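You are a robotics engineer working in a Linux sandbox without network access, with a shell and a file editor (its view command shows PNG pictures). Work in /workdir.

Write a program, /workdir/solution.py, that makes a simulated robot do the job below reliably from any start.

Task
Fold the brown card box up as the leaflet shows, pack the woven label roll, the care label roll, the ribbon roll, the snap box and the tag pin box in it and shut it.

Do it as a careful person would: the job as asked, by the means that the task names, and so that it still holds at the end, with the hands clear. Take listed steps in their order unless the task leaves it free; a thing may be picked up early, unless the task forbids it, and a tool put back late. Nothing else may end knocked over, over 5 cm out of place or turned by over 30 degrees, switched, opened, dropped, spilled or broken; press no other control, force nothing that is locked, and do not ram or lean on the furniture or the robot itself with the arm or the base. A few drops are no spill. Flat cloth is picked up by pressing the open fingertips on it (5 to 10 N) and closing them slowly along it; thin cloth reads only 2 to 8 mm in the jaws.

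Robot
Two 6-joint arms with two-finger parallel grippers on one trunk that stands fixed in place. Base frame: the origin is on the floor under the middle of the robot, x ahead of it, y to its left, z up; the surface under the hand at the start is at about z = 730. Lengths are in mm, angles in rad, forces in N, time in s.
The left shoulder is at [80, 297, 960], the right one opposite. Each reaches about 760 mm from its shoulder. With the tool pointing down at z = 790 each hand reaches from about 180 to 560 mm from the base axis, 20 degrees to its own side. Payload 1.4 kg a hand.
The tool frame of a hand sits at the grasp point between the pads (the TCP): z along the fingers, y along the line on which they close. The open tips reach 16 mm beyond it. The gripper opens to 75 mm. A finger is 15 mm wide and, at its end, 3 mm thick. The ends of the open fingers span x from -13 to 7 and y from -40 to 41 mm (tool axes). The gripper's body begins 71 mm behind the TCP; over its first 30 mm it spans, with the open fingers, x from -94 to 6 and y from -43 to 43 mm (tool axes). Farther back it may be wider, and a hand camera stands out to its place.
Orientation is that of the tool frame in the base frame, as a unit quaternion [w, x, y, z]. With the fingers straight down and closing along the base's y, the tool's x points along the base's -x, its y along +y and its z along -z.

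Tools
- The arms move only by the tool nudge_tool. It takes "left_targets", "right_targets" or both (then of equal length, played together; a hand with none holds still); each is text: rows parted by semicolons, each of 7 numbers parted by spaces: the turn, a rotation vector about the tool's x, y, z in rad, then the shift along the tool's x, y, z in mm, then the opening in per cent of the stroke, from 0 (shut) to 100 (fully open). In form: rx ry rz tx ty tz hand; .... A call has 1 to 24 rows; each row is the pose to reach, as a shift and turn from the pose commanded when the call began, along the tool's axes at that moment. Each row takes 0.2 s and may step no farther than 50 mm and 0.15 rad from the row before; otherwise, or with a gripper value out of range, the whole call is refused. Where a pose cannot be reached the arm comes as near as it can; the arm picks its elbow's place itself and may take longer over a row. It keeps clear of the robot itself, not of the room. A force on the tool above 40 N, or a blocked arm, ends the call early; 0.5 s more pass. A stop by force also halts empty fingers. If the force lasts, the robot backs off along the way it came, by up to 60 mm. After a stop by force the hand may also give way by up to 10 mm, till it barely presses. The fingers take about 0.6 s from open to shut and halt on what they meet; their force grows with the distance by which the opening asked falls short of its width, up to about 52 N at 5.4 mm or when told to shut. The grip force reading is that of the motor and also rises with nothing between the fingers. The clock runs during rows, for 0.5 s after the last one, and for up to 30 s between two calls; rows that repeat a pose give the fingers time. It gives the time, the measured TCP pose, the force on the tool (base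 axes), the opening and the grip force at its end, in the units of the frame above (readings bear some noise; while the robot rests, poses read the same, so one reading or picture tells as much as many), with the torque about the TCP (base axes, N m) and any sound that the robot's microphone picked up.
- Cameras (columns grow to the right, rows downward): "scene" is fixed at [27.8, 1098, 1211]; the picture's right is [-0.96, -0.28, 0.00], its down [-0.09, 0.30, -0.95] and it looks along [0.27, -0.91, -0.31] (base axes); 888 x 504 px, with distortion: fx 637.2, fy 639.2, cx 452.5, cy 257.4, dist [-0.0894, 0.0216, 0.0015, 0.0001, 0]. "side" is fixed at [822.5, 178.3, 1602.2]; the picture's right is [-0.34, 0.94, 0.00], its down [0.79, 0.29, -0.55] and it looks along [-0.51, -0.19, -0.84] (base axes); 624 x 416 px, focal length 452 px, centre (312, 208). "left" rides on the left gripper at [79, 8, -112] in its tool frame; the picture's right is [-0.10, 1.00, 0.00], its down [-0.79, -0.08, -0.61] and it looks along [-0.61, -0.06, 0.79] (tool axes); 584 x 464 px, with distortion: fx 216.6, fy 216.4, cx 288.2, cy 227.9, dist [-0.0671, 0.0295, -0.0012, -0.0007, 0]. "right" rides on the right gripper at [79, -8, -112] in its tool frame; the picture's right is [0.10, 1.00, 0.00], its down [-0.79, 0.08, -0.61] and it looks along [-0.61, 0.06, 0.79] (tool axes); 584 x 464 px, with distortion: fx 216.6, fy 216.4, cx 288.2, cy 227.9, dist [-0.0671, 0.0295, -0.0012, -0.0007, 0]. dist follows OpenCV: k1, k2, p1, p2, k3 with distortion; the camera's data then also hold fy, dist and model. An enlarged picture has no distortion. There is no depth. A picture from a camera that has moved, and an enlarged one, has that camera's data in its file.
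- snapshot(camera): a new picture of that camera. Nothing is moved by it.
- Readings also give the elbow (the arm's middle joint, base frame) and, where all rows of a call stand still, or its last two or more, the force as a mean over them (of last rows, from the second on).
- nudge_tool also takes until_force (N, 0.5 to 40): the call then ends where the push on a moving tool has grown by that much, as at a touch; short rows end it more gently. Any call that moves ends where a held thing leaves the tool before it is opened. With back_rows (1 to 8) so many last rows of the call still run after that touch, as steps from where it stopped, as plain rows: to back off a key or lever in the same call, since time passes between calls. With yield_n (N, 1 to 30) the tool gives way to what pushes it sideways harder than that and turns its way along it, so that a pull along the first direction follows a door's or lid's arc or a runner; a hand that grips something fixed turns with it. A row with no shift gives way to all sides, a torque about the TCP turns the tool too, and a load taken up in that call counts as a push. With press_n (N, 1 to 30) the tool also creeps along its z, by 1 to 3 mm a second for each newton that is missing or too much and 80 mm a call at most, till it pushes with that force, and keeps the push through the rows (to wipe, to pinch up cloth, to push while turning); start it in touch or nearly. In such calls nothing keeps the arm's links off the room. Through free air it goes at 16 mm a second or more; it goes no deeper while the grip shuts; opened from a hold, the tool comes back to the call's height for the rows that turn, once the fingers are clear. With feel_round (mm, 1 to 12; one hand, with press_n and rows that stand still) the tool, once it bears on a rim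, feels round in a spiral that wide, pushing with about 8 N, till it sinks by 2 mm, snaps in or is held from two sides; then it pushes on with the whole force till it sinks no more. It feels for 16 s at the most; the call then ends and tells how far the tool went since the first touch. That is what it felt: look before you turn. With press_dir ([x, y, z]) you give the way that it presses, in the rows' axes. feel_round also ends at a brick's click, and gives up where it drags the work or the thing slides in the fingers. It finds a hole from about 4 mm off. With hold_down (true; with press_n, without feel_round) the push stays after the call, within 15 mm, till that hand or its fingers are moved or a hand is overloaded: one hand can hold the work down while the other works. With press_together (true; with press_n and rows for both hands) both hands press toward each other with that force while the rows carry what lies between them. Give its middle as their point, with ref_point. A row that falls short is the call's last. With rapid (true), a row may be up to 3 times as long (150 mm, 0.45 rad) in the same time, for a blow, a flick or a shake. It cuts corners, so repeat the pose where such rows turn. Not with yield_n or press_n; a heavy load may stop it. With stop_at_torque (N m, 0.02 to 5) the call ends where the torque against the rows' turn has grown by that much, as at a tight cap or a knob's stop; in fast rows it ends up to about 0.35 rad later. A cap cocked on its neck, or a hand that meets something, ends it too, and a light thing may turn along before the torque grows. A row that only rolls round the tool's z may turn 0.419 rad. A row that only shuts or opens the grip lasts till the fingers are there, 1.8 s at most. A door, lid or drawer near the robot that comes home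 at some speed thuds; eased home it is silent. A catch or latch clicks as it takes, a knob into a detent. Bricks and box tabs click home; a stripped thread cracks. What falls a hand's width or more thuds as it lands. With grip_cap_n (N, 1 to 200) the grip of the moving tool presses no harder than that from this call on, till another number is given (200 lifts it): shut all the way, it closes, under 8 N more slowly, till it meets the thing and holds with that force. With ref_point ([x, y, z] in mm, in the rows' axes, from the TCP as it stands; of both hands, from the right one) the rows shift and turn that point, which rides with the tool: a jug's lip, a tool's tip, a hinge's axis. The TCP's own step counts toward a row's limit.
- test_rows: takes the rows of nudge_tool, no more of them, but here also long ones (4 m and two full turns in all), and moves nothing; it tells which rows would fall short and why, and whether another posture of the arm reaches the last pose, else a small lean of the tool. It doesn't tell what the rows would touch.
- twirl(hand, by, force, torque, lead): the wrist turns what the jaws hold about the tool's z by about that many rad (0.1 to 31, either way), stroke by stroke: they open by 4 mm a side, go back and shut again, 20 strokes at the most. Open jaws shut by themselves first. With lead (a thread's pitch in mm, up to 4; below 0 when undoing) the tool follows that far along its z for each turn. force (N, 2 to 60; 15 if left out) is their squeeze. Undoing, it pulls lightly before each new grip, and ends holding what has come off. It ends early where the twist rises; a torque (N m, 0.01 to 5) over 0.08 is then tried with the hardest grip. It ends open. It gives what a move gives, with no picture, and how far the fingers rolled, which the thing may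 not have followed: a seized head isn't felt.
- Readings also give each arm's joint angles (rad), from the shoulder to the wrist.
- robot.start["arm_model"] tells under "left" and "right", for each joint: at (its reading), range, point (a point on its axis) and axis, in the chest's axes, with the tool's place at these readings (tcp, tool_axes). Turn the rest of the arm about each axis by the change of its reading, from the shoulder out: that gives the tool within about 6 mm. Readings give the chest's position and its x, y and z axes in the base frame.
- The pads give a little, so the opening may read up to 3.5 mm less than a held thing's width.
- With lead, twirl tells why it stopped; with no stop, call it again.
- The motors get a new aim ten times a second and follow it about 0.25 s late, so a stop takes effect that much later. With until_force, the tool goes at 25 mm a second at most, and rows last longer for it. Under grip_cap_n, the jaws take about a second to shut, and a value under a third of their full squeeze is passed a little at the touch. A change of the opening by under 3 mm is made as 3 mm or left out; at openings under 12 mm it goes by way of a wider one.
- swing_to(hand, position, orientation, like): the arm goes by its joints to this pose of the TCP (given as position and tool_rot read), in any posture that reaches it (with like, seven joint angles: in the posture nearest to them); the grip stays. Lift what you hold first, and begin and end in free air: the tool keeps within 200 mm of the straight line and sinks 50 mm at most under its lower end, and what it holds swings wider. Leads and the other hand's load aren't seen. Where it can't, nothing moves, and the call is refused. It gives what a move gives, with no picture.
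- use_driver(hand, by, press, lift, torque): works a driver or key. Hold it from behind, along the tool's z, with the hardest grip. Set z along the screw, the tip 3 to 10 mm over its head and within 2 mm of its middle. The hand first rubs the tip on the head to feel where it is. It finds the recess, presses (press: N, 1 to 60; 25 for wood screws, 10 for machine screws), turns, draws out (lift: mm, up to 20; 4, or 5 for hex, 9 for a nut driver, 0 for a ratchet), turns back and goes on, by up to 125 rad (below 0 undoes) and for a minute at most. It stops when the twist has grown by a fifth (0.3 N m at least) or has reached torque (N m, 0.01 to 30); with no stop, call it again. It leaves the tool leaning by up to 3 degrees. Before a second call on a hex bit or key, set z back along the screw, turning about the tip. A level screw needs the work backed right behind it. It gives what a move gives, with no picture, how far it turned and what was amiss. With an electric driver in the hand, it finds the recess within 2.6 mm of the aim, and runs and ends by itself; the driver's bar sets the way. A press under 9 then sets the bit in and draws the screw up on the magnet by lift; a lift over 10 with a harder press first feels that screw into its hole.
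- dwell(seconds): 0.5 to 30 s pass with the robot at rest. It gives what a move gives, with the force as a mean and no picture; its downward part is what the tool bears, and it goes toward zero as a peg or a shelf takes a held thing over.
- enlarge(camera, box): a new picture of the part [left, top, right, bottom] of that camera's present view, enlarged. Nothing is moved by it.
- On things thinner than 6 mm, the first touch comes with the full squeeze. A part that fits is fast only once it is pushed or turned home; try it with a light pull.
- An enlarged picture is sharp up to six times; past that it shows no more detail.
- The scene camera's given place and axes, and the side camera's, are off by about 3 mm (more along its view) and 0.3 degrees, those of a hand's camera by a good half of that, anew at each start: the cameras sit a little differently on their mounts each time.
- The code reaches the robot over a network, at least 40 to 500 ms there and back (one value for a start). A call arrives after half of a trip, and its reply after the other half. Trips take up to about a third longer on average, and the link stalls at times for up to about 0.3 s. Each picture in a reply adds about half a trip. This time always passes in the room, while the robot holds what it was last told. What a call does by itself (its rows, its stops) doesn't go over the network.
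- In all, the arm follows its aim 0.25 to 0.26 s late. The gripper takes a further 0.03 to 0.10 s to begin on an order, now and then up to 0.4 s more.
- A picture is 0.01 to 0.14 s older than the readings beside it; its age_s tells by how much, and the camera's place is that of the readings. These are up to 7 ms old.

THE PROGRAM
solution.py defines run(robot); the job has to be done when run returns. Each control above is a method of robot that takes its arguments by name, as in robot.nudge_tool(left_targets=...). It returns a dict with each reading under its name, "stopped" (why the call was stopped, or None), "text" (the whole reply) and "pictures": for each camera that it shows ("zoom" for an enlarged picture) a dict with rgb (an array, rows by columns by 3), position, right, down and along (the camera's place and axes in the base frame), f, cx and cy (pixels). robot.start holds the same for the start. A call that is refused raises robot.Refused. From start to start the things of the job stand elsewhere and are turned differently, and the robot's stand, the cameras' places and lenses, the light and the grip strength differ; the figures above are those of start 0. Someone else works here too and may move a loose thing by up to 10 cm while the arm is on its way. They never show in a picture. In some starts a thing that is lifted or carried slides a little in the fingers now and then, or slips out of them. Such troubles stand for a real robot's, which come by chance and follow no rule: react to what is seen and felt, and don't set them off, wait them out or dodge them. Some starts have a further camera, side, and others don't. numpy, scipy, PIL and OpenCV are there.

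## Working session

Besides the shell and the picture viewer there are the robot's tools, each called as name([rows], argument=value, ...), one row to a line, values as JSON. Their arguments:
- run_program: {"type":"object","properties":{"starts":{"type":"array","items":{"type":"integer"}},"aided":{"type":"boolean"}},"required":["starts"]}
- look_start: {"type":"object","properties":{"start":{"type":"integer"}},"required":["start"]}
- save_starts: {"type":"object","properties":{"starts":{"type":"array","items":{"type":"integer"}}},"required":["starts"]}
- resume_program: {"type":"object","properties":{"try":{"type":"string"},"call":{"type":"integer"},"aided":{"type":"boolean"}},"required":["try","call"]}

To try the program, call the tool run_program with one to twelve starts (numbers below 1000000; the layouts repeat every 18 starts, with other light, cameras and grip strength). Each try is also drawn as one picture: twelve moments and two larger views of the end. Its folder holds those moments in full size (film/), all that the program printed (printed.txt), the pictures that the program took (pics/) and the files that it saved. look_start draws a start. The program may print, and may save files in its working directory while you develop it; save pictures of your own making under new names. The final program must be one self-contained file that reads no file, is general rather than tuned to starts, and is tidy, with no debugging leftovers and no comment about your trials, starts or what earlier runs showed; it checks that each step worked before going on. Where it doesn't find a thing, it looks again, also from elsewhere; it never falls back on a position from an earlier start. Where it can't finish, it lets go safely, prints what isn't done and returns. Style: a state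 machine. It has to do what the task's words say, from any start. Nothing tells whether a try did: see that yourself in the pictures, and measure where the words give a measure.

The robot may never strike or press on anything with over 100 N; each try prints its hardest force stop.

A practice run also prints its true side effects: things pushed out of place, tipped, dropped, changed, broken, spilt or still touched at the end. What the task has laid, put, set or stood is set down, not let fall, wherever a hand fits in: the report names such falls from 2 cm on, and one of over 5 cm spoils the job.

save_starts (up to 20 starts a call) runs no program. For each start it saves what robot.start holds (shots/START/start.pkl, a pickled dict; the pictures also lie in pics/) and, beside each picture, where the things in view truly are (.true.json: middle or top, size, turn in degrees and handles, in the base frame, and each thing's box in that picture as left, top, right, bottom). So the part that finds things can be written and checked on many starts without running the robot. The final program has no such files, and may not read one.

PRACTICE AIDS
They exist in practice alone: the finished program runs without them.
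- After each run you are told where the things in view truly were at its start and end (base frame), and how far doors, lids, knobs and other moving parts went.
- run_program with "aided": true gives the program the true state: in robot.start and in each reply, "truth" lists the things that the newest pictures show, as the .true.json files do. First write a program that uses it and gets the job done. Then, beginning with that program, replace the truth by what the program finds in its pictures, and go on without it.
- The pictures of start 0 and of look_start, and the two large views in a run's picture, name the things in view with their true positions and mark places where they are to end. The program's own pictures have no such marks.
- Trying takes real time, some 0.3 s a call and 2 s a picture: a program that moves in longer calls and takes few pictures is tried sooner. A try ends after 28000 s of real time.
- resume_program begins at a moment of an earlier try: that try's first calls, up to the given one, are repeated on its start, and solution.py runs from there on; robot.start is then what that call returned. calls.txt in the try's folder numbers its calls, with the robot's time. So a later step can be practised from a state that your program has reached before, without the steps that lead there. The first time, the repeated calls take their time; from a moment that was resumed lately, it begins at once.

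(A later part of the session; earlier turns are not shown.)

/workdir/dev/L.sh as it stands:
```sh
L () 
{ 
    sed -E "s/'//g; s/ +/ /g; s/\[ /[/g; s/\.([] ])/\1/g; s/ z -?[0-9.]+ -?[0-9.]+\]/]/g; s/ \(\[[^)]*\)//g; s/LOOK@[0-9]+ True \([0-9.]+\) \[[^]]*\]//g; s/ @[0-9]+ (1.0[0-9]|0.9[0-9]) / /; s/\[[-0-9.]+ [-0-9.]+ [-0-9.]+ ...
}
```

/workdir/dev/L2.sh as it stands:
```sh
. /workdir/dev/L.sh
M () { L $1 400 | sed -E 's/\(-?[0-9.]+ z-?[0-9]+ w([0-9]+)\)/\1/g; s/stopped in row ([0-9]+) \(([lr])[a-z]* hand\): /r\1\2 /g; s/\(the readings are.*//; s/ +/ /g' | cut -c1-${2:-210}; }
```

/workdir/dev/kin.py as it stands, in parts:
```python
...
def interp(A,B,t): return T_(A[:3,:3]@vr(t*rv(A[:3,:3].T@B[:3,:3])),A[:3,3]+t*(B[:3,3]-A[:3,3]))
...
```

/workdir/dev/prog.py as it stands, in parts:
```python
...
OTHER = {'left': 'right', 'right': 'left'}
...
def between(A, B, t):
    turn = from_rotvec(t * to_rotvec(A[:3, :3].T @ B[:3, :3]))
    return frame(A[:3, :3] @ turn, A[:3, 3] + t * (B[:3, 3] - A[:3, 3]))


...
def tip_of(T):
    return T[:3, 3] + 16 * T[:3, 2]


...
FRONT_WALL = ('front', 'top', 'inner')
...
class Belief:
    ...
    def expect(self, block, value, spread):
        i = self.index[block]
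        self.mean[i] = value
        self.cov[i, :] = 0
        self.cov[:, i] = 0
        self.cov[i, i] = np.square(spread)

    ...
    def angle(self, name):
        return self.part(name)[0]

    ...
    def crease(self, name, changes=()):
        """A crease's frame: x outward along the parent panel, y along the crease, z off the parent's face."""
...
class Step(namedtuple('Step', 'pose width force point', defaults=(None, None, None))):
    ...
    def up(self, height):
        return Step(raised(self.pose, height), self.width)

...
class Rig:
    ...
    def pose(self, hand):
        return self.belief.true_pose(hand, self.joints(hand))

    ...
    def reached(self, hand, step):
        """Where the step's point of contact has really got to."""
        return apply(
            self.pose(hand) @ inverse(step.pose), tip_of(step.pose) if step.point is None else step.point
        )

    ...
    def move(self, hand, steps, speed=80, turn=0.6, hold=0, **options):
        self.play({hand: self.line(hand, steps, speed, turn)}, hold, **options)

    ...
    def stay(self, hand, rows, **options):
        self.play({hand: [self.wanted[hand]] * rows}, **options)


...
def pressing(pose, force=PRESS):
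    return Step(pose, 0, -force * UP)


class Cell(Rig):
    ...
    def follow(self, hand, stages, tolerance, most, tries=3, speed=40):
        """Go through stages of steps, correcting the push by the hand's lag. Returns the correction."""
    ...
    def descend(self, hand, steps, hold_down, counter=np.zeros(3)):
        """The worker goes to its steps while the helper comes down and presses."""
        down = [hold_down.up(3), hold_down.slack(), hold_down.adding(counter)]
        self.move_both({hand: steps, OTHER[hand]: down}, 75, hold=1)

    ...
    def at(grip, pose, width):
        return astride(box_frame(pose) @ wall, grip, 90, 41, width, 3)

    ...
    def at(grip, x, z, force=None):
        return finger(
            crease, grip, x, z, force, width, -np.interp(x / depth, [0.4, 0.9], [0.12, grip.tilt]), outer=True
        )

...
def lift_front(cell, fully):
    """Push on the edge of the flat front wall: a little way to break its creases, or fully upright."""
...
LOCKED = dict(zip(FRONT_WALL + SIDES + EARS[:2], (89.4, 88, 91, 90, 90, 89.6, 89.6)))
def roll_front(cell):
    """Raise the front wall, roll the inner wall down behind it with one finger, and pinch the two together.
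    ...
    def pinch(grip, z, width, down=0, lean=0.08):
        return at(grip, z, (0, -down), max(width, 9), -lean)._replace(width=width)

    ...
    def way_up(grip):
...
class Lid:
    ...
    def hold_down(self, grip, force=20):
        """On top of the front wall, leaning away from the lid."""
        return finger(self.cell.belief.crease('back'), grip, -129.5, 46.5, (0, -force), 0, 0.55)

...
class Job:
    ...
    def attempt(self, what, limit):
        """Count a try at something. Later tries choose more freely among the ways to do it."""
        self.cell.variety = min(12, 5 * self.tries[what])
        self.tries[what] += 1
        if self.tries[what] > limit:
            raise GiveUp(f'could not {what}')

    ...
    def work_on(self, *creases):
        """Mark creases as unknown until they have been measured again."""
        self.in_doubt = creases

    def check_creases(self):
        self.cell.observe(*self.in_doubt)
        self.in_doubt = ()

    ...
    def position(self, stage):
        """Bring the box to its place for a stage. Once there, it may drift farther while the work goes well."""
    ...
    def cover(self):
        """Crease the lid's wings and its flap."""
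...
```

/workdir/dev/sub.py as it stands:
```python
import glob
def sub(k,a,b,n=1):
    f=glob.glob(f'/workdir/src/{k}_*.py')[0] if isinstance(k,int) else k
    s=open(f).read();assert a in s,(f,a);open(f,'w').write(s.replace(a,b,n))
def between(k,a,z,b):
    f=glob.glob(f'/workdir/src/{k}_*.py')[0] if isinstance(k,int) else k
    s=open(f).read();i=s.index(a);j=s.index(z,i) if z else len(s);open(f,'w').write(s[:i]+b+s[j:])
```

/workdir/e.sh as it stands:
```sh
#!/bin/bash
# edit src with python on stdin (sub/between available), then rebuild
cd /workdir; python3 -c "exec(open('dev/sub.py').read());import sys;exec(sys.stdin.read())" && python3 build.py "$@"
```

```bash
cd /workdir && ./e.sh dev resume=/workdir/runs/109_start33/s0328.pkl calls=329 trace=front,top,inner low=70 cam=scene hands=1 split=4 <<'EOF'
sub(6,"""    def key_steps(grip):
        way=way_up(grip);return[way[0],way[-1],pinch(grip,16,12,15,0.3),way[0].up(45)]
""","""    def near_top(grip,z,down,width=26): return at(grip,z,(-3,-down),width,0.55)
    def key_steps(grip):
        way=way_up(grip);return[way[0],way[-1],pinch(grip,16,12,15,0.3),way[0].up(45)]+[near_top(grip,45,23)]*is_straight
""")
sub(6,"""front,top,inner=(belief.angle(name) for name in FRONT_WALL)
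""","""front,top,inner=(belief.angle(name) for name in FRONT_WALL)
    is_straight=top+inner<=50
""")
sub(6,"if top+inner>50: return","if not is_straight: return")
sub(6,"""        cell.clicks=0
        over=""","""        cell.clicks=0;way=way_up(grip)[1:]
        if is_straight:
            "# A press close to the wall top bends its crease alone. That set later draws the tabs down."
            cell.follow(hand,[way],5,7,2,60)
            cell.move(hand,[near_top(grip,54,9,38),near_top(grip,45,23)],40,hold=14,grip_cap_n=55)
            cell.move(hand,[near_top(grip,57,1)]);way=[near_top(grip,58,0,52)]
        over=""")
sub(6,"[way_up(grip)[1:],over]","[way,over]")
EOF
```

```text
3422 lines; long: [1087, 1215, 2705, 3004]
```

resume_program(try="109_start33", call=328, aided=true)

```text
start 33: the program ran to its end; ended at 681 s after 0 calls; force stops 0; side effects: none; picture: runs/112_start33/film.png
truly, at the start (base frame, mm): brown card box middle [483.0, 128.0, 731.0], turned 164.0 degrees; woven label roll middle [568.0, -239.0, 739.0], turned 81.0 degrees; brown card box inside top [482.0, 126.0, 733.0], turned 164.0 degrees; care label roll middle [622.0, -60.0, 740.0], turned 75.0 degrees; ribbon roll middle [673.0, 123.0, 738.0], turned 0.0 degrees; snap box middle [687.0, 231.0, 740.0], turned 176.0 degrees; tag pin box middle [679.0, 311.0, 740.0], turned 26.0 degrees; brown card box right side middle [368.0, 161.0, 731.0], turned to 0.0 degrees (shut 90.0, open 0.0); brown card box right back ear middle [344.0, 76.0, 731.0], turned to 0.0 degrees (shut 90.0, open 0.0); brown card box right front ear middle [394.0, 249.0, 731.0], turned to -0.0 degrees (shut 90.0, open 0.0); brown card box right lid wing middle [329.0, -11.0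, 731.0], turned to 0.0 degrees (shut 90.0, open 0.0); brown card box lid flap middle [412.0, -115.0, 731.0], turned to 0.0 degrees (shut 90.0, open 0.0); brown card box back wall middle [458.0, 42.0, 731.0], turned to -0.0 degrees (shut 90.0, open 0.0); brown card box lid middle [434.0, -39.0, 731.0], turned to -0.0 degrees (shut 90.0, open 0.0); brown card box front wall middle [508.0, 213.0, 731.0], turned to -0.0 degrees (shut 90.0, open 0.0); brown card box wall top middle [515.0, 238.0, 731.0], turned to -0.0 degrees (shut 90.0, open 0.0)
truly, at the end (base frame, mm): brown card box middle [374.0, 17.0, 731.0], turned -175.0 degrees; woven label roll middle [505.0, -312.0, 739.0], turned 172.0 degrees; brown card box inside top [374.0, 16.0, 733.0], turned -175.0 degrees; care label roll middle [597.0, -324.0, 740.0], turned 45.0 degrees; ribbon roll middle [673.0, 123.0, 738.0], turned 0.0 degrees; snap box middle [687.0, 231.0, 740.0], turned 176.0 degrees; tag pin box middle [679.0, 311.0, 740.0], turned 26.0 degrees; brown card box inner wall middle [364.0, 131.0, 788.0], turned to 1.4 degrees (shut 90.0, open 0.0); brown card box right back ear middle [306.0, -49.0, 756.0], turned to 95.9 degrees (shut 90.0, open 0.0); brown card box wall top middle [365.0, 117.0, 767.0], turned to 8.1 degrees (shut 90.0, open 0.0); brown card box left back ear middle [453.0, -39.0, 757.0], turned to 90.1 degrees (shut 90.0, open 0.0); brown card box back wall middle [381.0, -71.0, 732.0], turned to 0.1 degrees (shut 90.0, open 0.0); brown card box right side middle [275.0, 9.0, 754.0], turned to 84.7 degrees (shut 90.0, open 0.0); brown card box front wall middle [366.0, 100.0, 748.0], turned to 46.0 degrees (shut 90.0, open 0.0); brown card box left side middle [473.0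, 26.0, 754.0], turned to 82.5 degrees (shut 90.0, open 0.0); brown card box right front ear middle [298.0, 74.0, 757.0], turned to 90.8 degrees (shut 90.0, open 0.0)
truly, parts that move: brown card box right side turns from 90 (shut) to 0 (open) degrees: 0 at the start, 0 to 84.7 on the way, 84.7 at the end; brown card box right back ear turns from 90 (shut) to 0 (open) degrees: 0 at the start, 0 to 95.9 on the way, 95.9 at the end; brown card box right front ear turns from 90 (shut) to 0 (open) degrees: -0 at the start, -0 to 90.8 on the way, 90.8 at the end; brown card box right lid wing turns from 90 (shut) to 0 (open) degrees: 0 at the start, 0 to 0 on the way, 0 at the end; brown card box lid flap turns from 90 (shut) to 0 (open) degrees: 0 at the start, 0 to 0 on the way, 0 at the end; brown card box back wall turns from 90 (shut) to 0 (open) degrees: -0 at the start, -0 to 0.1 on the way, 0.1 at the end; brown card box lid turns from 90 (shut) to 0 (open) degrees: -0 at the start, -0 to -0 on the way, -0 at the end; brown card box front wall turns from 90 (shut) to 0 (open) degrees: -0 at the start, -0 to 46 on the way, 46 at the end
```

```bash
cd /workdir && cut -c1-130 runs/112_start33/printed.txt | head -50
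```

```text
[328]
> roll_front
  File "solution.py", line 2182, in plan_front
    workers = cell.options(
        grips((-15, 0, 15)), key_steps, lambda grip: abs(grip.station) / 5 + 120 * abs(grip.lean), obstacles
    )
  File "solution.py", line 1371, in options
    steps = steps_of(choice)
  File "solution.py", line 2297, in key_steps
    ] + [near_top(grip, 45, 23)] * is_straight
        ~~~~~~~~~~~~~~~~~~~~~~~~~^~~~~~~~~~~~~
TypeError: can't multiply sequence by non-int of type 'numpy.bool'

                                                                                                                                  
```

```bash
cd /workdir && ./e.sh dev resume=/workdir/runs/109_start33/s0328.pkl calls=329 trace=front,top,inner low=70 cam=scene hands=1 split=4 <<'EOF'
sub(6,"pinch(grip,16,12,15,0.3),way[0].up(45)]+[near_top(grip,45,23)]*is_straight","near_top(grip,45,23),pinch(grip,16,12,15,0.3),way[0].up(45)]")
EOF
```

```text
3420 lines; long: [1087, 1215, 2703, 3002]
```

resume_program(try="109_start33", call=328, aided=true)

```text
start 33: the program ran to its end; ended at 756 s after 49 calls; force stops 1, the hardest at 40 N; side effects: none; picture: runs/113_start33/film.png
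truly, at the start (base frame, mm): brown card box middle [483.0, 128.0, 731.0], turned 164.0 degrees; woven label roll middle [568.0, -239.0, 739.0], turned 81.0 degrees; brown card box inside top [482.0, 126.0, 733.0], turned 164.0 degrees; care label roll middle [622.0, -60.0, 740.0], turned 75.0 degrees; ribbon roll middle [673.0, 123.0, 738.0], turned 0.0 degrees; snap box middle [687.0, 231.0, 740.0], turned 176.0 degrees; tag pin box middle [679.0, 311.0, 740.0], turned 26.0 degrees; brown card box right side middle [368.0, 161.0, 731.0], turned to 0.0 degrees (shut 90.0, open 0.0); brown card box right back ear middle [344.0, 76.0, 731.0], turned to 0.0 degrees (shut 90.0, open 0.0); brown card box right front ear middle [394.0, 249.0, 731.0], turned to -0.0 degrees (shut 90.0, open 0.0); brown card box right lid wing middle [329.0, -11.0, 731.0], turned to 0.0 degrees (shut 90.0, open 0.0); brown card box lid flap middle [412.0, -115.0, 731.0], turned to 0.0 degrees (shut 90.0, open 0.0); brown card box back wall middle [458.0, 42.0, 731.0], turned to -0.0 degrees (shut 90.0, open 0.0); brown card box lid middle [434.0, -39.0, 731.0], turned to -0.0 degrees (shut 90.0, open 0.0); brown card box front wall middle [508.0, 213.0, 731.0], turned to -0.0 degrees (shut 90.0, open 0.0); brown card box wall top middle [515.0, 238.0, 731.0], turned to -0.0 degrees (shut 90.0, open 0.0)
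truly, at the end (base frame, mm): brown card box middle [375.0, 23.0, 732.0], turned -175.0 degrees; woven label roll middle [505.0, -312.0, 739.0], turned 172.0 degrees; brown card box inside top [375.0, 21.0, 733.0], turned -175.0 degrees; care label roll middle [597.0, -324.0, 740.0], turned 45.0 degrees; ribbon roll middle [673.0, 123.0, 738.0], turned 0.0 degrees; snap box middle [687.0, 231.0, 740.0], turned 176.0 degrees; tag pin box middle [679.0, 311.0, 740.0], turned 26.0 degrees; brown card box wall top middle [367.0, 117.0, 770.0], turned to 36.6 degrees (shut 90.0, open 0.0); brown card box right back ear middle [307.0, -44.0, 756.0], turned to 95.7 degrees (shut 90.0, open 0.0); brown card box inner wall middle [369.0, 97.0, 784.0], turned to 65.0 degrees (shut 90.0, open 0.0); brown card box left back ear middle [454.0, -34.0, 756.0], turned to 89.9 degrees (shut 90.0, open 0.0); brown card box back wall middle [383.0, -66.0, 732.0], turned to 0.0 degrees (shut 90.0, open 0.0); brown card box right side middle [277.0, 15.0, 754.0], turned to 85.0 degrees (shut 90.0, open 0.0); brown card box front wall middle [368.0, 103.0, 749.0], turned to 51.9 degrees (shut 90.0, open 0.0); brown card box left side middle [474.0, 31.0, 754.0], turned to 84.3 degrees (shut 90.0, open 0.0); brown card box left front ear middle [440.0, 95.0, 757.0], turned to 83.4 degrees (shut 90.0, open 0.0)
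truly, parts that move: brown card box right side turns from 90 (shut) to 0 (open) degrees: 0 at the start, 0 to 91.7 on the way, 85 at the end; brown card box right back ear turns from 90 (shut) to 0 (open) degrees: 0 at the start, 0 to 95.9 on the way, 95.7 at the end; brown card box right front ear turns from 90 (shut) to 0 (open) degrees: -0 at the start, -0 to 108.9 on the way, 88.3 at the end; brown card box right lid wing turns from 90 (shut) to 0 (open) degrees: 0 at the start, 0 to 0 on the way, 0 at the end; brown card box lid flap turns from 90 (shut) to 0 (open) degrees: 0 at the start, 0 to 0 on the way, 0 at the end; brown card box back wall turns from 90 (shut) to 0 (open) degrees: -0 at the start, -0 to 7.9 on the way, 0 at the end; brown card box lid turns from 90 (shut) to 0 (open) degrees: -0 at the start, -0 to -0 on the way, -0 at the end; brown card box front wall turns from 90 (shut) to 0 (open) degrees: -0 at the start, -0 to 91.8 on the way, 51.9 at the end
```

```bash
cd /workdir && cut -c1-130 runs/113_start33/printed.txt | head -50
```

```text
[328]
> roll_front L s25 (-15,0,1,0) R s15 ([374 -32 747 z 0.2 0.5],7.3) gap30
   332 front=46 top=8 inner=1 | l -15,-159,35 want -15,-158,37 w52 g0 F0,0,0 m1,0,2
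   334 front=92 top=60 inner=13 | l -15,-54,46 want -15,-51,46 w52 g0 F-0,1,-4 m3,-3,6
   336 front=90 top=99 inner=54 | l -17,-61,12 want -15,-58,39 w26 g4 F-0,3,-23 m-1,4,9
STOP@338 stopped in row 3 (left hand): the held t
   339 front=84 top=75 inner=36 | l -15,-61,39 want -15,-58,51 w26 g3 F-0,3,-1 m1,-2,-2
   341 front=79 top=58 inner=30 | l -16,-49,45 want -15,-46,46 w53 g6 F-0,3,0 m4,-8,5
   343 front=83 top=18 inner=108 | l -16,-52,31 want -15,-50,28 w40 g19 F0,3,-4 m3,-6,8
STOP@345 stopped in row 2 (left hand): the held t
   346 front=88 top=53 inner=97 | l -14,-58,8 want -15,-53,23 w30 g3 F0,0,-5 m4,-4,-0
STOP@348 stopped in row 2 (left hand): the held t
   349 front=90 top=55 inner=106 | l -16,-61,8 want -15,-56,20 w25 g2 F0,0,-2 m-0,0,1
   351 front=89 top=60 inner=108 | l -16,-64,5 want -15,-58,17 w20 g2 F0,0,0 m-2,2,1
   353 front=90 top=64 inner=109 | l -16,-66,5 want -15,-61,15 w17 g0 F0,0,0 m-1,2,2
   355 front=90 top=66 inner=114 | l -16,-68,5 want -15,-63,14 w11 g4 F0,0,0 m-3,3,-4
   357 front=90 top=64 inner=116 | l -16,-67,9 want -15,-64,14 w9 g36 F0,0,0 m-2,1,-3
   359 front=91 top=65 inner=115 | l -14,-66,6 want -15,-64,10 w11 g49 F0,0,-15 m6,-11,14
   361 front=91 top=65 inner=115 | l -15,-65,13 want -15,-65,11 w12 g51 F0,0,-15 m7,-14,17
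   363 front=91 top=65 inner=115 | l -15,-65,17 want -15,-65,11 w13 g51 F0,0,-15 m6,-15,18
   365 front=91 top=63 inner=117 | l -15,-64,22 want -15,-65,11 w13 g52 F0,0,-4 m3,-10,10
STOP@367 stopped in row 2 (right hand): the force
front: stopped: stopped in row 2 (right hand): the force on the tool passed its limit at 40 N (the readings are from after the sto
> withdraw
   368 front=91 top=62 inner=110 | l -15,-68,12 want -16,-67,11 w26 g4 F0,0,0 m2,-1,0
  @377  0.99 376,16,184 [ 0.8 -7.3 -1.1] front=50/52 top=51/37 inner=51/65
[377]
stopped at 377
                                                                                                                                  
```

```bash
cd /workdir && ./e.sh dev resume=/workdir/runs/109_start33/s0328.pkl calls=329 trace=front,top,inner low=70 cam=scene hands=1 split=9 <<'EOF'
between(6,"    cell.descend(hand,way_up(grip)[:1]","    z=np.clip(tip_of(cell.pose(hand))[2]-crease[2,3],8,25)","""    cell.descend(hand,way_up(grip)[:1],hold_down,3*crease[:3,0])
    if front<=80:
        "# A press close to the wall top bends the first of its creases. That set later draws the tabs down."
        cell.clicks=0;cell.follow(hand,[way_up(grip)[1:]],5,7,2,60);cell.move(hand,[near_top(grip,54,7,38)],40,grip_cap_n=55)
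        for down in(11,15,19,23):
            step=near_top(grip,45,down);cell.move(hand,[step],40,hold=4)
            if cell.reached(hand,step)[2]<step.point[2]-3: break
        cell.stay(hand,10)
    cell.move(OTHER[hand],[pressing(hold_down.pose,12)]);down=3*(front<=80)
    for width in(26,21,16,11,3):
        step=pinch(grip,np.interp(width,[17,38],[14,25]),width,down)
        cell.move(hand,[step],30,hold=2,grip_cap_n=55);down=np.clip(down+0.2*(cell.reached(hand,step)-step.point)[2],0,9)
""")
sub(6,"    is_straight=top+inner<=50\n","")
sub(6,"if not is_straight: return","if top+inner>50: return")
EOF
```

```text
3417 lines; long: [1087, 1215, 2700, 2999]
```

resume_program(try="109_start33", call=328, aided=true)

```text
start 33: the program ran to its end; ended at 768 s after 57 calls; force stops 0; side effects: none; picture: runs/114_start33/film.png
truly, at the start (base frame, mm): brown card box middle [483.0, 128.0, 731.0], turned 164.0 degrees; woven label roll middle [568.0, -239.0, 739.0], turned 81.0 degrees; brown card box inside top [482.0, 126.0, 733.0], turned 164.0 degrees; care label roll middle [622.0, -60.0, 740.0], turned 75.0 degrees; ribbon roll middle [673.0, 123.0, 738.0], turned 0.0 degrees; snap box middle [687.0, 231.0, 740.0], turned 176.0 degrees; tag pin box middle [679.0, 311.0, 740.0], turned 26.0 degrees; brown card box right side middle [368.0, 161.0, 731.0], turned to 0.0 degrees (shut 90.0, open 0.0); brown card box right back ear middle [344.0, 76.0, 731.0], turned to 0.0 degrees (shut 90.0, open 0.0); brown card box right front ear middle [394.0, 249.0, 731.0], turned to -0.0 degrees (shut 90.0, open 0.0); brown card box right lid wing middle [329.0, -11.0, 731.0], turned to 0.0 degrees (shut 90.0, open 0.0); brown card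 box lid flap middle [412.0, -115.0, 731.0], turned to 0.0 degrees (shut 90.0, open 0.0); brown card box back wall middle [458.0, 42.0, 731.0], turned to -0.0 degrees (shut 90.0, open 0.0); brown card box lid middle [434.0, -39.0, 731.0], turned to -0.0 degrees (shut 90.0, open 0.0); brown card box front wall middle [508.0, 213.0, 731.0], turned to -0.0 degrees (shut 90.0, open 0.0); brown card box wall top middle [515.0, 238.0, 731.0], turned to -0.0 degrees (shut 90.0, open 0.0)
truly, at the end (base frame, mm): brown card box middle [376.0, 18.0, 731.0], turned -176.0 degrees; woven label roll middle [505.0, -312.0, 739.0], turned 172.0 degrees; brown card box inside top [376.0, 16.0, 733.0], turned -176.0 degrees; care label roll middle [597.0, -324.0, 740.0], turned 45.0 degrees; ribbon roll middle [673.0, 123.0, 738.0], turned 0.0 degrees; snap box middle [687.0, 231.0, 740.0], turned 176.0 degrees; tag pin box middle [679.0, 311.0, 740.0], turned 26.0 degrees; brown card box wall top middle [371.0, 81.0, 777.0], turned to 88.4 degrees (shut 90.0, open 0.0); brown card box right back ear middle [309.0, -48.0, 754.0], turned to 95.9 degrees (shut 90.0, open 0.0); brown card box left back ear middle [452.0, -40.0, 754.0], turned to 90.0 degrees (shut 90.0, open 0.0); brown card box back wall middle [383.0, -71.0, 732.0], turned to 0.1 degrees (shut 90.0, open 0.0); brown card box front wall middle [371.0, 84.0, 754.0], turned to 89.3 degrees (shut 90.0, open 0.0); brown card box inner wall middle [371.0, 77.0, 755.0], turned to 90.6 degrees (shut 90.0, open 0.0); brown card box left front ear middle [439.0, 86.0, 754.0], turned to 89.6 degrees (shut 90.0, open 0.0); brown card box right front ear middle [303.0, 76.0, 754.0], turned to 89.6 degrees (shut 90.0, open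 0.0); brown card box right side middle [279.0, 10.0, 754.0], turned to 89.1 degrees (shut 90.0, open 0.0)
truly, parts that move: brown card box right side turns from 90 (shut) to 0 (open) degrees: 0 at the start, 0 to 91.8 on the way, 89.1 at the end; brown card box right back ear turns from 90 (shut) to 0 (open) degrees: 0 at the start, 0 to 95.9 on the way, 95.9 at the end; brown card box right front ear turns from 90 (shut) to 0 (open) degrees: -0 at the start, -0 to 108.6 on the way, 89.6 at the end; brown card box right lid wing turns from 90 (shut) to 0 (open) degrees: 0 at the start, 0 to 0 on the way, 0 at the end; brown card box lid flap turns from 90 (shut) to 0 (open) degrees: 0 at the start, 0 to 0 on the way, 0 at the end; brown card box back wall turns from 90 (shut) to 0 (open) degrees: -0 at the start, -0 to 2.7 on the way, 0.1 at the end; brown card box lid turns from 90 (shut) to 0 (open) degrees: -0 at the start, -0 to -0 on the way, -0 at the end; brown card box front wall turns from 90 (shut) to 0 (open) degrees: -0 at the start, -0 to 91.8 on the way, 89.3 at the end
```

```bash
cd /workdir && cut -c1-130 runs/114_start33/printed.txt | head -50
```

```text
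[328]
> roll_front L s25 (-15,0,1,0) R s15 ([374 -32 747 z 0.2 0.5],7.3) gap30
   332 front=46 top=8 inner=1 | l -16,-158,35 want -15,-158,37 w52 g0 F0,0,0 m-0,1,1
   334 front=92 top=60 inner=13 | l -15,-54,46 want -15,-51,46 w52 g1 F-0,1,-4 m3,-3,6
   336 front=92 top=66 inner=11 | l -15,-51,45 want -15,-52,45 w38 g3 F0,3,-7 m2,-2,8
   338 front=91 top=65 inner=19 | l -15,-57,43 want -15,-58,39 w28 g7 F0,3,-11 m0,-3,15
   340 front=91 top=68 inner=19 | l -15,-57,42 want -15,-58,39 w28 g7 F0,3,-15 m1,-3,18
   342 front=91 top=94 inner=22 | l -16,-59,31 want -15,-58,39 w27 g3 F0,3,-19 m0,-1,15
   344 front=91 top=99 inner=26 | l -16,-59,29 want -15,-58,39 w27 g3 F0,3,-19 m1,0,13
   346 front=91 top=99 inner=38 | l -17,-60,22 want -15,-58,39 w28 g3 F0,3,-19 m1,2,9
   348 front=91 top=99 inner=41 | r 3,39,1 want 0,38,1 w0 g0 F0,0,-12 m1,3,16
   350 front=90 top=99 inner=56 | l -15,-57,14 want -15,-56,20 w26 g6 F0,0,-3 m2,-3,1
   352 front=91 top=93 inner=64 | l -17,-59,14 want -15,-58,17 w24 g21 F0,0,-2 m1,-1,4
   354 front=91 top=78 inner=87 | l -17,-60,14 want -15,-61,15 w19 g20 F0,0,-1 m-2,0,7
STOP@356 stopped in row 3 (left hand): the held t
   357 front=90 top=70 inner=106 | l -18,-64,14 want -15,-63,14 w12 g8 F0,0,-1 m-2,1,-2
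   359 front=90 top=69 inner=111 | l -18,-64,15 want -15,-64,14 w9 g44 F0,0,-1 m-2,1,0
   361 front=91 top=74 inner=107 | l -17,-64,13 want -15,-64,16 w12 g51 F0,0,-15 m4,-9,14
   363 front=91 top=79 inner=102 | l -17,-65,13 want -15,-65,16 w15 g51 F0,0,-15 m3,-10,14
@365 heard: click, click
   365 front=91 top=80 inner=101 | l -17,-65,14 want -15,-65,16 w17 g51 F0,0,-15 m5,-11,16
   367 front=91 top=80 inner=101 | l -17,-66,18 want -15,-65,16 w16 g51 F0,0,-4 m0,-7,8
> seat_front L s25 (0,0,1)
   376 front=90 top=80 inner=99 | l -1,-62,51 want -0,-62,54 w0 g39 F0,0,0 m-0,0,2
   379 front=90 top=88 inner=91 | l 2,-62,47 want 0,-63,50 w0 g39 F0,0,-20 m1,-1,20
  @385  0.99 377,13,184 [ 0.7 -5.  -0.4] ls=90 lfe=90/90 front=89/89 top=88/88 inner=91/91
[385]
stopped at 385
                                                                                                                                  
```

```bash
cd /workdir && ./e.sh dev resume=/workdir/runs/109_start32/s0274.pkl until=cover calls=340 trace=front,top,inner low=70 cam=scene hands=1 split=99 <<'EOF'
between(8,"        cell=self.cell;self.attempt('lock the front wall',8)","    def cover(self):","""        cell,belief=self.cell,self.belief;self.attempt('lock the front wall',12);self.position('front');self.work_on(*FRONT_WALL)
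        if belief.angle('front')<20: lift_front(cell,False);lift_front(cell,True)
        elif belief.angle('front')<=80 or not cell.clicks: roll_front(cell)
        self.check_creases()
        if belief.angle('front')<=80: return self.front
        self.work_on('front');seat_front(cell);self.check_creases();self.tries['seat the front wall']+=1
        is_locked=belief.angle('front')>80 and(cell.clicks or self.tries['seat the front wall']>2)
        return self.cover if is_locked else self.front
""")
sub(6,"""    for name,angle in LOCKED.items():
        if cell.clicks or name in FRONT_WALL: belief.expect(name,angle,0.7 if cell.clicks else 4)
def seat_front(cell):
    \"\"\"Press on the locked front wall with the fingertips across it, so that its top is level.\"\"\"
""","""    for name,angle in LOCKED.items():
        if cell.clicks or name in FRONT_WALL: belief.expect(name,angle,4)
def seat_front(cell):
    \"\"\"Press on the rolled front wall with the fingertips across it, so that its tabs are fully home.\"\"\"
    for name,angle in LOCKED.items(): cell.belief.expect(name,angle,0.7)
""")
sub(6,"roll*crease[:3,0]),20)","roll*crease[:3,0]),25)")
sub(6,"for part in(0,0.25,0.5,0.75,1)],hold=3)","for part in(0,0.25,0.5,0.75,1)],hold=8)")
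sub(6,"""    \"\"\"Raise the front wall, roll""","""    \"\"\"Raise the front wall, roll""")
EOF
```

```text
3418 lines; long: [1087, 1215, 2702, 3001]
```

resume_program(try="109_start32", call=274, aided=true)

```text
start 32: the program ran to its end; ended at 563 s after 56 calls; force stops 0; side effects: none; picture: runs/115_start32/film.png
truly, at the start (base frame, mm): brown card box middle [438.0, 232.0, 731.0], turned 145.0 degrees; woven label roll middle [521.0, -42.0, 739.0], turned 133.0 degrees; brown card box inside top [437.0, 230.0, 733.0], turned 145.0 degrees; care label roll middle [673.0, -36.0, 740.0], turned 174.0 degrees; ribbon roll middle [642.0, 33.0, 738.0], turned -100.0 degrees; snap box middle [622.0, 107.0, 740.0], turned -33.0 degrees; tag pin box middle [628.0, 394.0, 740.0], turned -8.0 degrees; brown card box lid flap middle [292.0, 25.0, 731.0], turned to 0.0 degrees (shut 90.0, open 0.0); brown card box lid middle [338.0, 90.0, 731.0], turned to -0.0 degrees (shut 90.0, open 0.0); brown card box left lid wing middle [425.0, 25.0, 731.0], turned to 0.0 degrees (shut 90.0, open 0.0); brown card box right lid wing middle [247.0, 151.0, 731.0], turned to 0.0 degrees (shut 90.0, open 0.0); spare label bundle middle [335.0, 622.0, 742.0], turned -84.0 degrees; small square tray middle [370.0, 510.0, 741.0], turned -90.0 degrees; brown card box back wall middle [386.0, 159.0, 731.0], turned to -0.0 degrees (shut 90.0, open 0.0); brown card box left back ear middle [484.0, 91.0, 731.0], turned to 0.0 degrees (shut 90.0, open 0.0); thread reel middle [415.0, 620.0, 757.0], turned 90.0 degrees
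truly, at the end (base frame, mm): brown card box middle [377.0, 17.0, 732.0], turned -176.0 degrees; woven label roll middle [580.0, -233.0, 739.0], turned 99.0 degrees; brown card box inside top [378.0, 16.0, 733.0], turned -176.0 degrees; care label roll middle [673.0, -36.0, 740.0], turned 174.0 degrees; ribbon roll middle [642.0, 33.0, 738.0], turned -100.0 degrees; snap box middle [622.0, 107.0, 740.0], turned -33.0 degrees; tag pin box middle [628.0, 394.0, 740.0], turned -8.0 degrees; brown card box wall top middle [373.0, 81.0, 777.0], turned to 90.4 degrees (shut 90.0, open 0.0); brown card box right back ear middle [311.0, -50.0, 754.0], turned to 90.0 degrees (shut 90.0, open 0.0); brown card box back wall middle [384.0, -72.0, 732.0], turned to -0.2 degrees (shut 90.0, open 0.0); brown card box front wall middle [373.0, 84.0, 754.0], turned to 89.4 degrees (shut 90.0, open 0.0); brown card box left back ear middle [452.0, -40.0, 754.0], turned to 92.7 degrees (shut 90.0, open 0.0); brown card box inner wall middle [373.0, 77.0, 754.0], turned to 88.7 degrees (shut 90.0, open 0.0); brown card box left front ear middle [440.0, 85.0, 753.0], turned to 89.6 degrees (shut 90.0, open 0.0); brown card box lid middle [389.0, -155.0, 732.0], turned to -0.1 degrees (shut 90.0, open 0.0); brown card box right side middle [282.0, 11.0, 754.0], turned to 91.5 degrees (shut 90.0, open 0.0)
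truly, parts that move: brown card box lid flap turns from 90 (shut) to 0 (open) degrees: 0 at the start, 0 to 0.3 on the way, 0.2 at the end; brown card box lid turns from 90 (shut) to 0 (open) degrees: -0 at the start, -0.1 to 2.7 on the way, -0.1 at the end; brown card box left lid wing turns from 90 (shut) to 0 (open) degrees: 0 at the start, 0 to 0.4 on the way, 0.4 at the end; brown card box right lid wing turns from 90 (shut) to 0 (open) degrees: 0 at the start, 0 to 0.5 on the way, 0.4 at the end; brown card box back wall turns from 90 (shut) to 0 (open) degrees: -0 at the start, -1.8 to 3.6 on the way, -0.2 at the end; brown card box left back ear turns from 90 (shut) to 0 (open) degrees: 0 at the start, -28.4 to 164.9 on the way, 92.7 at the end; brown card box front wall turns from 90 (shut) to 0 (open) degrees: -0 at the start, -0.2 to 91.5 on the way, 89.4 at the end; brown card box wall top turns from 90 (shut) to 0 (open) degrees: -0 at the start, -0.4 to 99.1 on the way, 90.4 at the end
```

```bash
cd /workdir && cut -c1-110 runs/115_start32/printed.txt | head -50; python3 build.py dev resume=/workdir/runs/109_start31/s0342.pkl until=cover calls=400 trace=front,top,inner low=70 cam=scene hands=1 split=99
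```

```text
[274]
> roll_front L s25 (-15,0,1,0) R s18 ([375 -36 746 z 0.0 0.6],9.3) gap37
   278 front=47 top=1 inner=1 | l -15,-162,32 want -15,-161,33 w52 g0 F0,0,0 m-1,-0,2
   280 front=92 top=66 inner=13 | l -12,-58,42 want -15,-51,46 w52 g0 F0,1,-4 m3,-5,5
   282 front=92 top=67 inner=13 | l -12,-58,42 want -15,-51,46 w52 g0 F-0,2,-4 m5,-5,7
   284 front=91 top=71 inner=12 | l -13,-54,42 want -15,-52,45 w38 g4 F-0,3,-7 m1,-1,10
   286 front=91 top=75 inner=16 | l -13,-60,39 want -15,-58,39 w28 g7 F-0,3,-11 m-0,-2,15
   288 front=91 top=79 inner=16 | l -13,-60,37 want -15,-58,39 w28 g7 F-0,3,-15 m0,-0,15
   290 front=91 top=93 inner=19 | l -13,-61,32 want -15,-58,39 w27 g3 F-0,3,-19 m-0,-1,16
   292 front=91 top=94 inner=20 | l -13,-61,31 want -15,-58,39 w27 g2 F-0,3,-19 m0,-1,15
   294 front=91 top=95 inner=20 | r 3,39,1 want 0,38,1 w0 g35 F0,0,-12 m2,1,14
   296 front=91 top=99 inner=45 | l -13,-59,25 want -15,-56,20 w26 g3 F0,0,-3 m3,-4,6
STOP@298 stopped in row 2 (left hand): the held t
   299 front=91 top=98 inner=57 | l -14,-63,24 want -15,-59,17 w20 g14 F0,0,-4 m2,-2,11
   301 front=91 top=94 inner=62 | l -15,-64,24 want -15,-61,15 w19 g33 F0,0,-5 m3,-2,14
   303 front=91 top=77 inner=89 | l -14,-64,25 want -15,-64,14 w15 g32 F0,0,-7 m0,-2,10
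   305 front=91 top=69 inner=111 | l -14,-67,25 want -15,-65,14 w9 g48 F0,0,-9 m1,-1,12
@307 heard: click, click
   307 front=91 top=79 inner=101 | l -13,-67,24 want -15,-65,26 w11 g54 F0,0,-15 m4,-8,14
   309 front=91 top=79 inner=101 | l -13,-67,26 want -15,-65,26 w11 g55 F0,0,-4 m6,-7,6
  @318  0.99 377,14,184  rs=91/92 ls=92 front=88/90 top=82/79 inner=90/100
> seat_front L s25 (0,0,1)
   324 front=89 top=90 inner=89 | l 1,-61,45 want 0,-63,48 w0 g42 F0,0,-25 m-1,0,25
  @330  0.99 378,15,184  front=88/89 top=88/90 inner=91/89
[330]
stopped at 330
                                                                                                              
3418 lines; long: [1087, 1215, 2702, 3001]
```

resume_program(try="109_start31", call=342, aided=true)

```text
start 31: the program ran to its end; ended at 622 s after 56 calls; force stops 0; side effects: none; picture: runs/116_start31/film.png
truly, at the start (base frame, mm): brown card box middle [278.0, -134.0, 731.0], turned -155.0 degrees; woven label roll middle [571.0, -136.0, 739.0], turned 99.0 degrees; brown card box inside top [279.0, -135.0, 733.0], turned -155.0 degrees; care label roll middle [538.0, -352.0, 740.0], turned -56.0 degrees; ribbon roll middle [423.0, 27.0, 738.0], turned -85.0 degrees; snap box middle [470.0, -67.0, 740.0], turned -7.0 degrees; tag pin box middle [499.0, 50.0, 740.0], turned 158.0 degrees; brown card box left front ear middle [347.0, 0.0, 731.0], turned to -0.0 degrees (shut 90.0, open 0.0); brown card box back wall middle [316.0, -215.0, 731.0], turned to -0.0 degrees (shut 90.0, open 0.0); brown card box lid middle [352.0, -291.0, 731.0], turned to -0.0 degrees (shut 90.0, open 0.0); brown card box inner wall middle [218.0, -6.0, 731.0], turned to 0.0 degrees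 (shut 90.0, open 0.0); brown card box wall top middle [229.0, -29.0, 731.0], turned to -0.0 degrees (shut 90.0, open 0.0); brown card box left back ear middle [423.0, -163.0, 731.0], turned to 0.0 degrees (shut 90.0, open 0.0); brown card box front wall middle [240.0, -53.0, 731.0], turned to -0.0 degrees (shut 90.0, open 0.0); brown card box right back ear middle [208.0, -264.0, 731.0], turned to 0.0 degrees (shut 90.0, open 0.0); brown card box left lid wing middle [451.0, -247.0, 731.0], turned to 0.0 degrees (shut 90.0, open 0.0)
truly, at the end (base frame, mm): brown card box middle [384.0, 15.0, 732.0], turned -176.0 degrees; woven label roll middle [547.0, -264.0, 739.0], turned 98.0 degrees; brown card box inside top [384.0, 14.0, 733.0], turned -176.0 degrees; care label roll middle [538.0, -352.0, 740.0], turned -56.0 degrees; ribbon roll middle [593.0, -80.0, 738.0], turned -115.0 degrees; snap box middle [591.0, 134.0, 740.0], turned 91.0 degrees; tag pin box middle [599.0, -150.0, 740.0], turned 88.0 degrees; brown card box wall top middle [379.0, 79.0, 777.0], turned to 90.3 degrees (shut 90.0, open 0.0); brown card box right back ear middle [319.0, -51.0, 754.0], turned to 95.0 degrees (shut 90.0, open 0.0); brown card box left back ear middle [460.0, -41.0, 754.0], turned to 92.0 degrees (shut 90.0, open 0.0); brown card box back wall middle [391.0, -74.0, 732.0], turned to -0.2 degrees (shut 90.0, open 0.0); brown card box front wall middle [379.0, 82.0, 754.0], turned to 89.3 degrees (shut 90.0, open 0.0); brown card box inner wall middle [380.0, 75.0, 754.0], turned to 88.8 degrees (shut 90.0, open 0.0); brown card box left front ear middle [447.0, 84.0, 754.0], turned to 89.6 degrees (shut 90.0, open 0.0); brown card box right front ear middle [312.0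, 73.0, 753.0], turned to 89.6 degrees (shut 90.0, open 0.0); brown card box lid middle [398.0, -157.0, 732.0], turned to -0.1 degrees (shut 90.0, open 0.0)
truly, parts that move: brown card box left front ear turns from 90 (shut) to 0 (open) degrees: -0 at the start, -25.6 to 151.2 on the way, 89.6 at the end; brown card box back wall turns from 90 (shut) to 0 (open) degrees: -0 at the start, -1.2 to 7 on the way, -0.2 at the end; brown card box lid turns from 90 (shut) to 0 (open) degrees: -0 at the start, -0.3 to 1.1 on the way, -0.1 at the end; brown card box inner wall turns from 90 (shut) to 0 (open) degrees: 0 at the start, 0 to 110.6 on the way, 88.8 at the end; brown card box wall top turns from 90 (shut) to 0 (open) degrees: -0 at the start, -0.1 to 99 on the way, 90.3 at the end; brown card box left back ear turns from 90 (shut) to 0 (open) degrees: 0 at the start, -10.7 to 164.3 on the way, 92 at the end; brown card box front wall turns from 90 (shut) to 0 (open) degrees: -0 at the start, -0.3 to 91.4 on the way, 89.3 at the end; brown card box right back ear turns from 90 (shut) to 0 (open) degrees: 0 at the start, -78.5 to 172 on the way, 95 at the end
```

```bash
cd /workdir && cut -c1-110 runs/116_start31/printed.txt | head -50
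```

```text
[342]
> roll_front L s6 (15,0,1,0) R s17 ([376 -36 746 z 0.0 0.6],9.3) gap26 LOOK@345 True (0.916) [-6.3 -3.6 -1.4]
   346 front=46 top=1 inner=1 | l 14,-162,32 want 15,-161,33 w52 g0 F0,0,0 m-0,1,1
   348 front=91 top=59 inner=14 | l 15,-54,45 want 15,-51,46 w52 g0 F-0,1,-4 m3,-3,5
   350 front=91 top=64 inner=12 | l 15,-51,46 want 15,-52,45 w39 g3 F-0,3,-7 m1,-3,9
   352 front=91 top=69 inner=15 | l 14,-57,42 want 15,-58,39 w27 g7 F-0,3,-11 m-0,-3,16
   354 front=91 top=76 inner=14 | l 15,-58,39 want 15,-58,39 w27 g6 F-0,3,-15 m0,-2,16
   356 front=90 top=98 inner=20 | l 15,-60,29 want 15,-58,39 w26 g3 F-0,3,-19 m-0,1,12
   358 front=91 top=99 inner=21 | l 15,-60,29 want 15,-58,39 w26 g4 F-0,3,-19 m0,1,13
   360 front=91 top=99 inner=21 | r 5,40,1 want 0,38,1 w0 g0 F0,0,-12 m3,0,14
   362 front=91 top=99 inner=44 | l 15,-56,24 want 15,-56,20 w26 g2 F0,0,-3 m2,-3,5
STOP@364 stopped in row 2 (left hand): the held t
   365 front=90 top=98 inner=58 | l 14,-60,23 want 15,-59,17 w20 g11 F0,0,-4 m-1,0,12
   367 front=91 top=95 inner=62 | l 13,-61,23 want 15,-61,15 w19 g33 F0,0,-5 m-1,1,15
   369 front=91 top=78 inner=87 | l 14,-61,24 want 15,-64,14 w16 g31 F0,0,-7 m0,-1,11
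   371 front=91 top=70 inner=111 | l 14,-64,24 want 15,-65,14 w9 g43 F0,0,-9 m1,-2,12
@373 heard: click, click
   373 front=91 top=80 inner=101 | l 15,-64,23 want 15,-65,25 w11 g54 F0,0,-15 m3,-7,15
   375 front=91 top=80 inner=100 | l 15,-65,26 want 15,-65,25 w11 g54 F0,0,-4 m3,-6,6
  @384  0.99 375,12,-176 [-8.9 -3.  -0.2] ls=92 rfe=89 lfe=90/90 front=89/89 top=65/80 inner=89/99
> seat_front L s25 (0,0,1) LOOK@387 True (0.967) [-8.  -3.  -0.7]
   388 front=89 top=80 inner=99 | l 2,-61,52 want 0,-63,54 w0 g39 F0,0,0 m-1,-0,1
   390 front=89 top=80 inner=99 | l 2,-64,52 want -1,-64,55 w0 g38 F0,0,0 m1,-1,-0
   392 front=89 top=90 inner=89 | l 2,-62,45 want -1,-64,48 w0 g39 F0,0,-25 m1,1,24
  @398  0.99 376,12,-176 [-7.8 -2.9 -0.4] front=88/89 top=88/90 inner=91/89
[398]
stopped at 398
                                                                                                              
```

```bash
cd /workdir
cat > dev/T.sh <<'EOF'
. /workdir/dev/L2.sh
# counts of operations and the trouble lines
T () { echo "== $1: $(M $1 300 | grep -oE '> (prise|bend|fold_ear|set_panel|lift_front False|roll_front|seat_front|slide_box|tow_box|lift_back|press_lid|pick_up|search|withdraw|[A-Za-z_.]*(shut|raise_back))' | sort | uniq -c | awk '{printf "%s%s ",$3,$1}')$(grep -E '^(DONE|Not|stopped at)' $1/printed.txt | cut -c1-90)"; M $1 600 | grep -B1 -E "^(survey|clear|sides|ears|front|cover|back|pack|shut|check): " | grep -v '^--' | sed -E 's/ITEM@[^I]*//g; s/STOP@[0-9]+ r[0-9]+[lr] the held t? ?//g' | cut -c1-${2:-150}; }
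EOF
. dev/T.sh; for s in 23 28 29 31 32 33; do T runs/109_start$s | grep -v -E "roll_front L|^front: stopped"; done
```

```text
== runs/109_start23: bend5 fold_ear4 lift_back1 lift_front1 pick_up12 prise5 roll_front1 search2 seat_front1 set_panel2 slide_box3 tow_box3 withdraw3 DONE 682 1180.6
> set_down None way n27 zmax90 s25 to [341 50 733] STOP@576 r15r the held
pack: stopped: r15r the held thing left the tool; the commanded pose is now the measured one
> pick_up (snap box,right,16,4.71) 
pack: the snap box has moved
> pick_up (snap box,right,31,1.57) 
pack: the snap box has moved
== runs/109_start28: bend8 fold_ear5 lift_back1 lift_front2 pick_up10 prise5 roll_front2 search1 seat_front1 set_panel2 slide_box3 tow_box3 DONE 756 1287.5
== runs/109_start29: bend8 fold_ear5 lift_back2 lift_front3 pick_up7 prise9 roll_front2 search1 seat_front1 set_panel2 slide_box4 tow_box3 withdraw4 DONE 823 1415.0
[359]> roll_front R s25 (0,0,-1,0) L s10 gap24 STOP@379 r2l the force 
[442]> bend left wing 170 L s25 (-26,0.15,1,0.12) R s19 gap29 BLOCK [-2 -6 -6 -14 1 2] [0 -0 0 -2 0 1] STOP@449 r17l the arm w
cover: stopped: r17l the arm was blocked (hand on something outside); the commanded pose is now the measured one
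[473]> bend left wing 170 L s22 (-13,0.15,1,0.2) R s18 gap34 BLOCK [-2 -5 -6 -15 0 2] [0 -0 1 -2 -1 1] STOP@480 r17l the arm w
cover: stopped: r17l the arm was blocked (hand on something outside); the commanded pose is now the measured one
[489]> prise left wing L s25 (0,0,-1,0) 74 74 STOP@497 r5l the force 
cover: stopped: r5l the force on the tool passed its limit at 40 N 
== runs/109_start31: bend2 fold_ear5 lift_front1 pick_up6 prise2 roll_front7 search1 set_panel2 slide_box3 withdraw3 Not done: could not lock the front wall (state front). The box is not shut. Still to pack:
> pick_up (tag pin box,right,37,4.71) 
clear: the tag pin box has moved
> pick_up (tag pin box,right,37,4.71) 
clear: the tag pin box has moved
== runs/109_start32: bend2 fold_ear5 lift_front1 pick_up1 prise2 roll_front7 search1 seat_front1 set_panel2 slide_box3 withdraw3 Not done: could not lock the front wall (state front). The box is not shut. Still to pack:
> seat_front L s25 (0,0,1) LOOK@432 True (0.333,0.622) [1.5 14 0 ]
front: the box has moved
== runs/109_start33: bend2 fold_ear4 lift_front2 pick_up2 prise3 roll_front6 search1 set_panel2 slide_box4 withdraw2 Not done: could not lock the front wall (state front). The box is not shut. Still to pack:
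```

```bash
cd /workdir && . dev/L2.sh; M runs/109_start23 330 | awk '/STOP@576/{p=1} p' | head -14 | cut -c1-300; echo; M runs/109_start29 200 | awk '/^\[4[0-9][0-9]\]/{p=1} p' | head -24; echo; M runs/109_start31 260 | grep -A2 -B1 "has moved" | head -12
```

```text
> set_down None way n27 zmax90 s25 to [341 50 733] STOP@576 r15r the held
pack: stopped: r15r the held thing left the tool; the commanded pose is now the measured one
> withdraw
[580]> search = ()
hold snap box slot (right,16,4.71) s-2
> pick_up (snap box,right,16,4.71) ITEM@593 sb 1.19 [5 -4] -89
pack: the snap box has moved
> withdraw 381,24,184 
[599]hold snap box slot (right,31,1.57) s14
> pick_up (snap box,right,31,1.57) ITEM@602 sb 1.4 [-9 -5] 1
pack: the snap box has moved
> withdraw 380,25,183 back=39
[608]hold snap box slot (right,16,1.57) s7
> pick_up (snap box,right,16,1.57)

[414]> tow_box R s25 (0,0,1,0) 395,-105,-15 top=88/82 inner=91/97
> prise left wing L s25 (0,0,-1,0) 75 75 58 58 56 75 56 55 53 = True
[442]> bend left wing 170 L s25 (-26,0.15,1,0.12) R s19 gap29 BLOCK [-2 -6 -6 -14 1 2] [0 -0 0 -2 0 1] STOP@449 r17l the arm w
cover: stopped: r17l the arm was blocked (hand on something outside); the commanded pose is now the measured one
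> withdraw 390,-105,-15 [-0.6 5 2 ] top=88/82 inner=91/97 lw=15/12
[458]> prise left wing L s25 (-13,0,-1,0) 75 74 55 54 51 74 52 51 42 = True
[473]> bend left wing 170 L s22 (-13,0.15,1,0.2) R s18 gap34 BLOCK [-2 -5 -6 -15 0 2] [0 -0 1 -2 -1 1] STOP@480 r17l the arm w
cover: stopped: r17l the arm was blocked (hand on something outside); the commanded pose is now the measured one
> withdraw 386,-102,-15 top=88/82 inner=91/97 lw=17/16
[489]> prise left wing L s25 (0,0,-1,0) 74 74 STOP@497 r5l the force 
cover: stopped: r5l the force on the tool passed its limit at 40 N 
> withdraw 388,-103,-16 top=88/82 inner=91/97 lw=17/16
[505]> prise left wing L s25 (-26,0,-1,0) 75 75 58 48 46 75 45 44 36 = True
[520]> bend left wing 170 L s25 (-26,0.15,1,0.2) R s15 gap70 383,-102,-16 top=88/82 inner=91/97 lw=97/96
[538]> tow_box R s25 (0,0,1,0) 382,-93,3 top=88/81 inner=91/98
> prise right wing L s25 (0,0,1,0) 74 74 59 59 58 75 58 58 57 = True
[566]> bend right wing 170 L s6 (26,-0.15,-1,0.2) R s21 gap36 390,-88,6 top=88/81 inner=91/98 rw=99/98
[585]> prise flap L s25 (0,0,1,0) 75 75 59 59 57 75 57 56 48 = True
[600]> bend flap 125 L s25 (-55,0,1,0.12) R s13 gap27 386,-85,6 top=88/81 inner=91/98 flap=57/58
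[616]> tow_box R s25 (0,0,1,0) 378,-27,-4 top=88/80 inner=91/99
> lift_back L s20 (right wing,-15,-1) R s22 gap40 379,-29,-5 top=88/80 inner=91/99 back=14 lid=-0/-1 rw=93/91
[641]> lift_back L s25 (left wing,-15,-1) R s22 gap28 379,-30,-4 top=88/80 inner=91/99 back=18 lid=1/-0 lw=91/89
[653]> lid False L s25 (0,0,1,0) R s25 (0,0,1,0) gap102 @666 0.87 377,-30,-4 top=88/80 inner=91/99 back=41 lid=1/1
[666]hold woven label roll slot (right,24,0.262) s14

> pick_up (tag pin box,right,37,4.71) ITEM@60 tpb 1.54 [-12 -1] 1 ITEM@62 tpb 1.35 [-25 18] -3.5
clear: the tag pin box has moved
> withdraw 268,-136,-155 
[68]hold tag pin box spot (right,37,4.71) s14
> pick_up (tag pin box,right,37,4.71) ITEM@71 tpb 1.48 [-14 1] -3.5
clear: the tag pin box has moved
> withdraw 268,-137,-155 
[77]hold tag pin box spot (right,47,4.71) s14
```

```bash
cd /workdir && python3 build.py dev calls=1200
```

```text
3418 lines; long: [1087, 1215, 2702, 3001]
```

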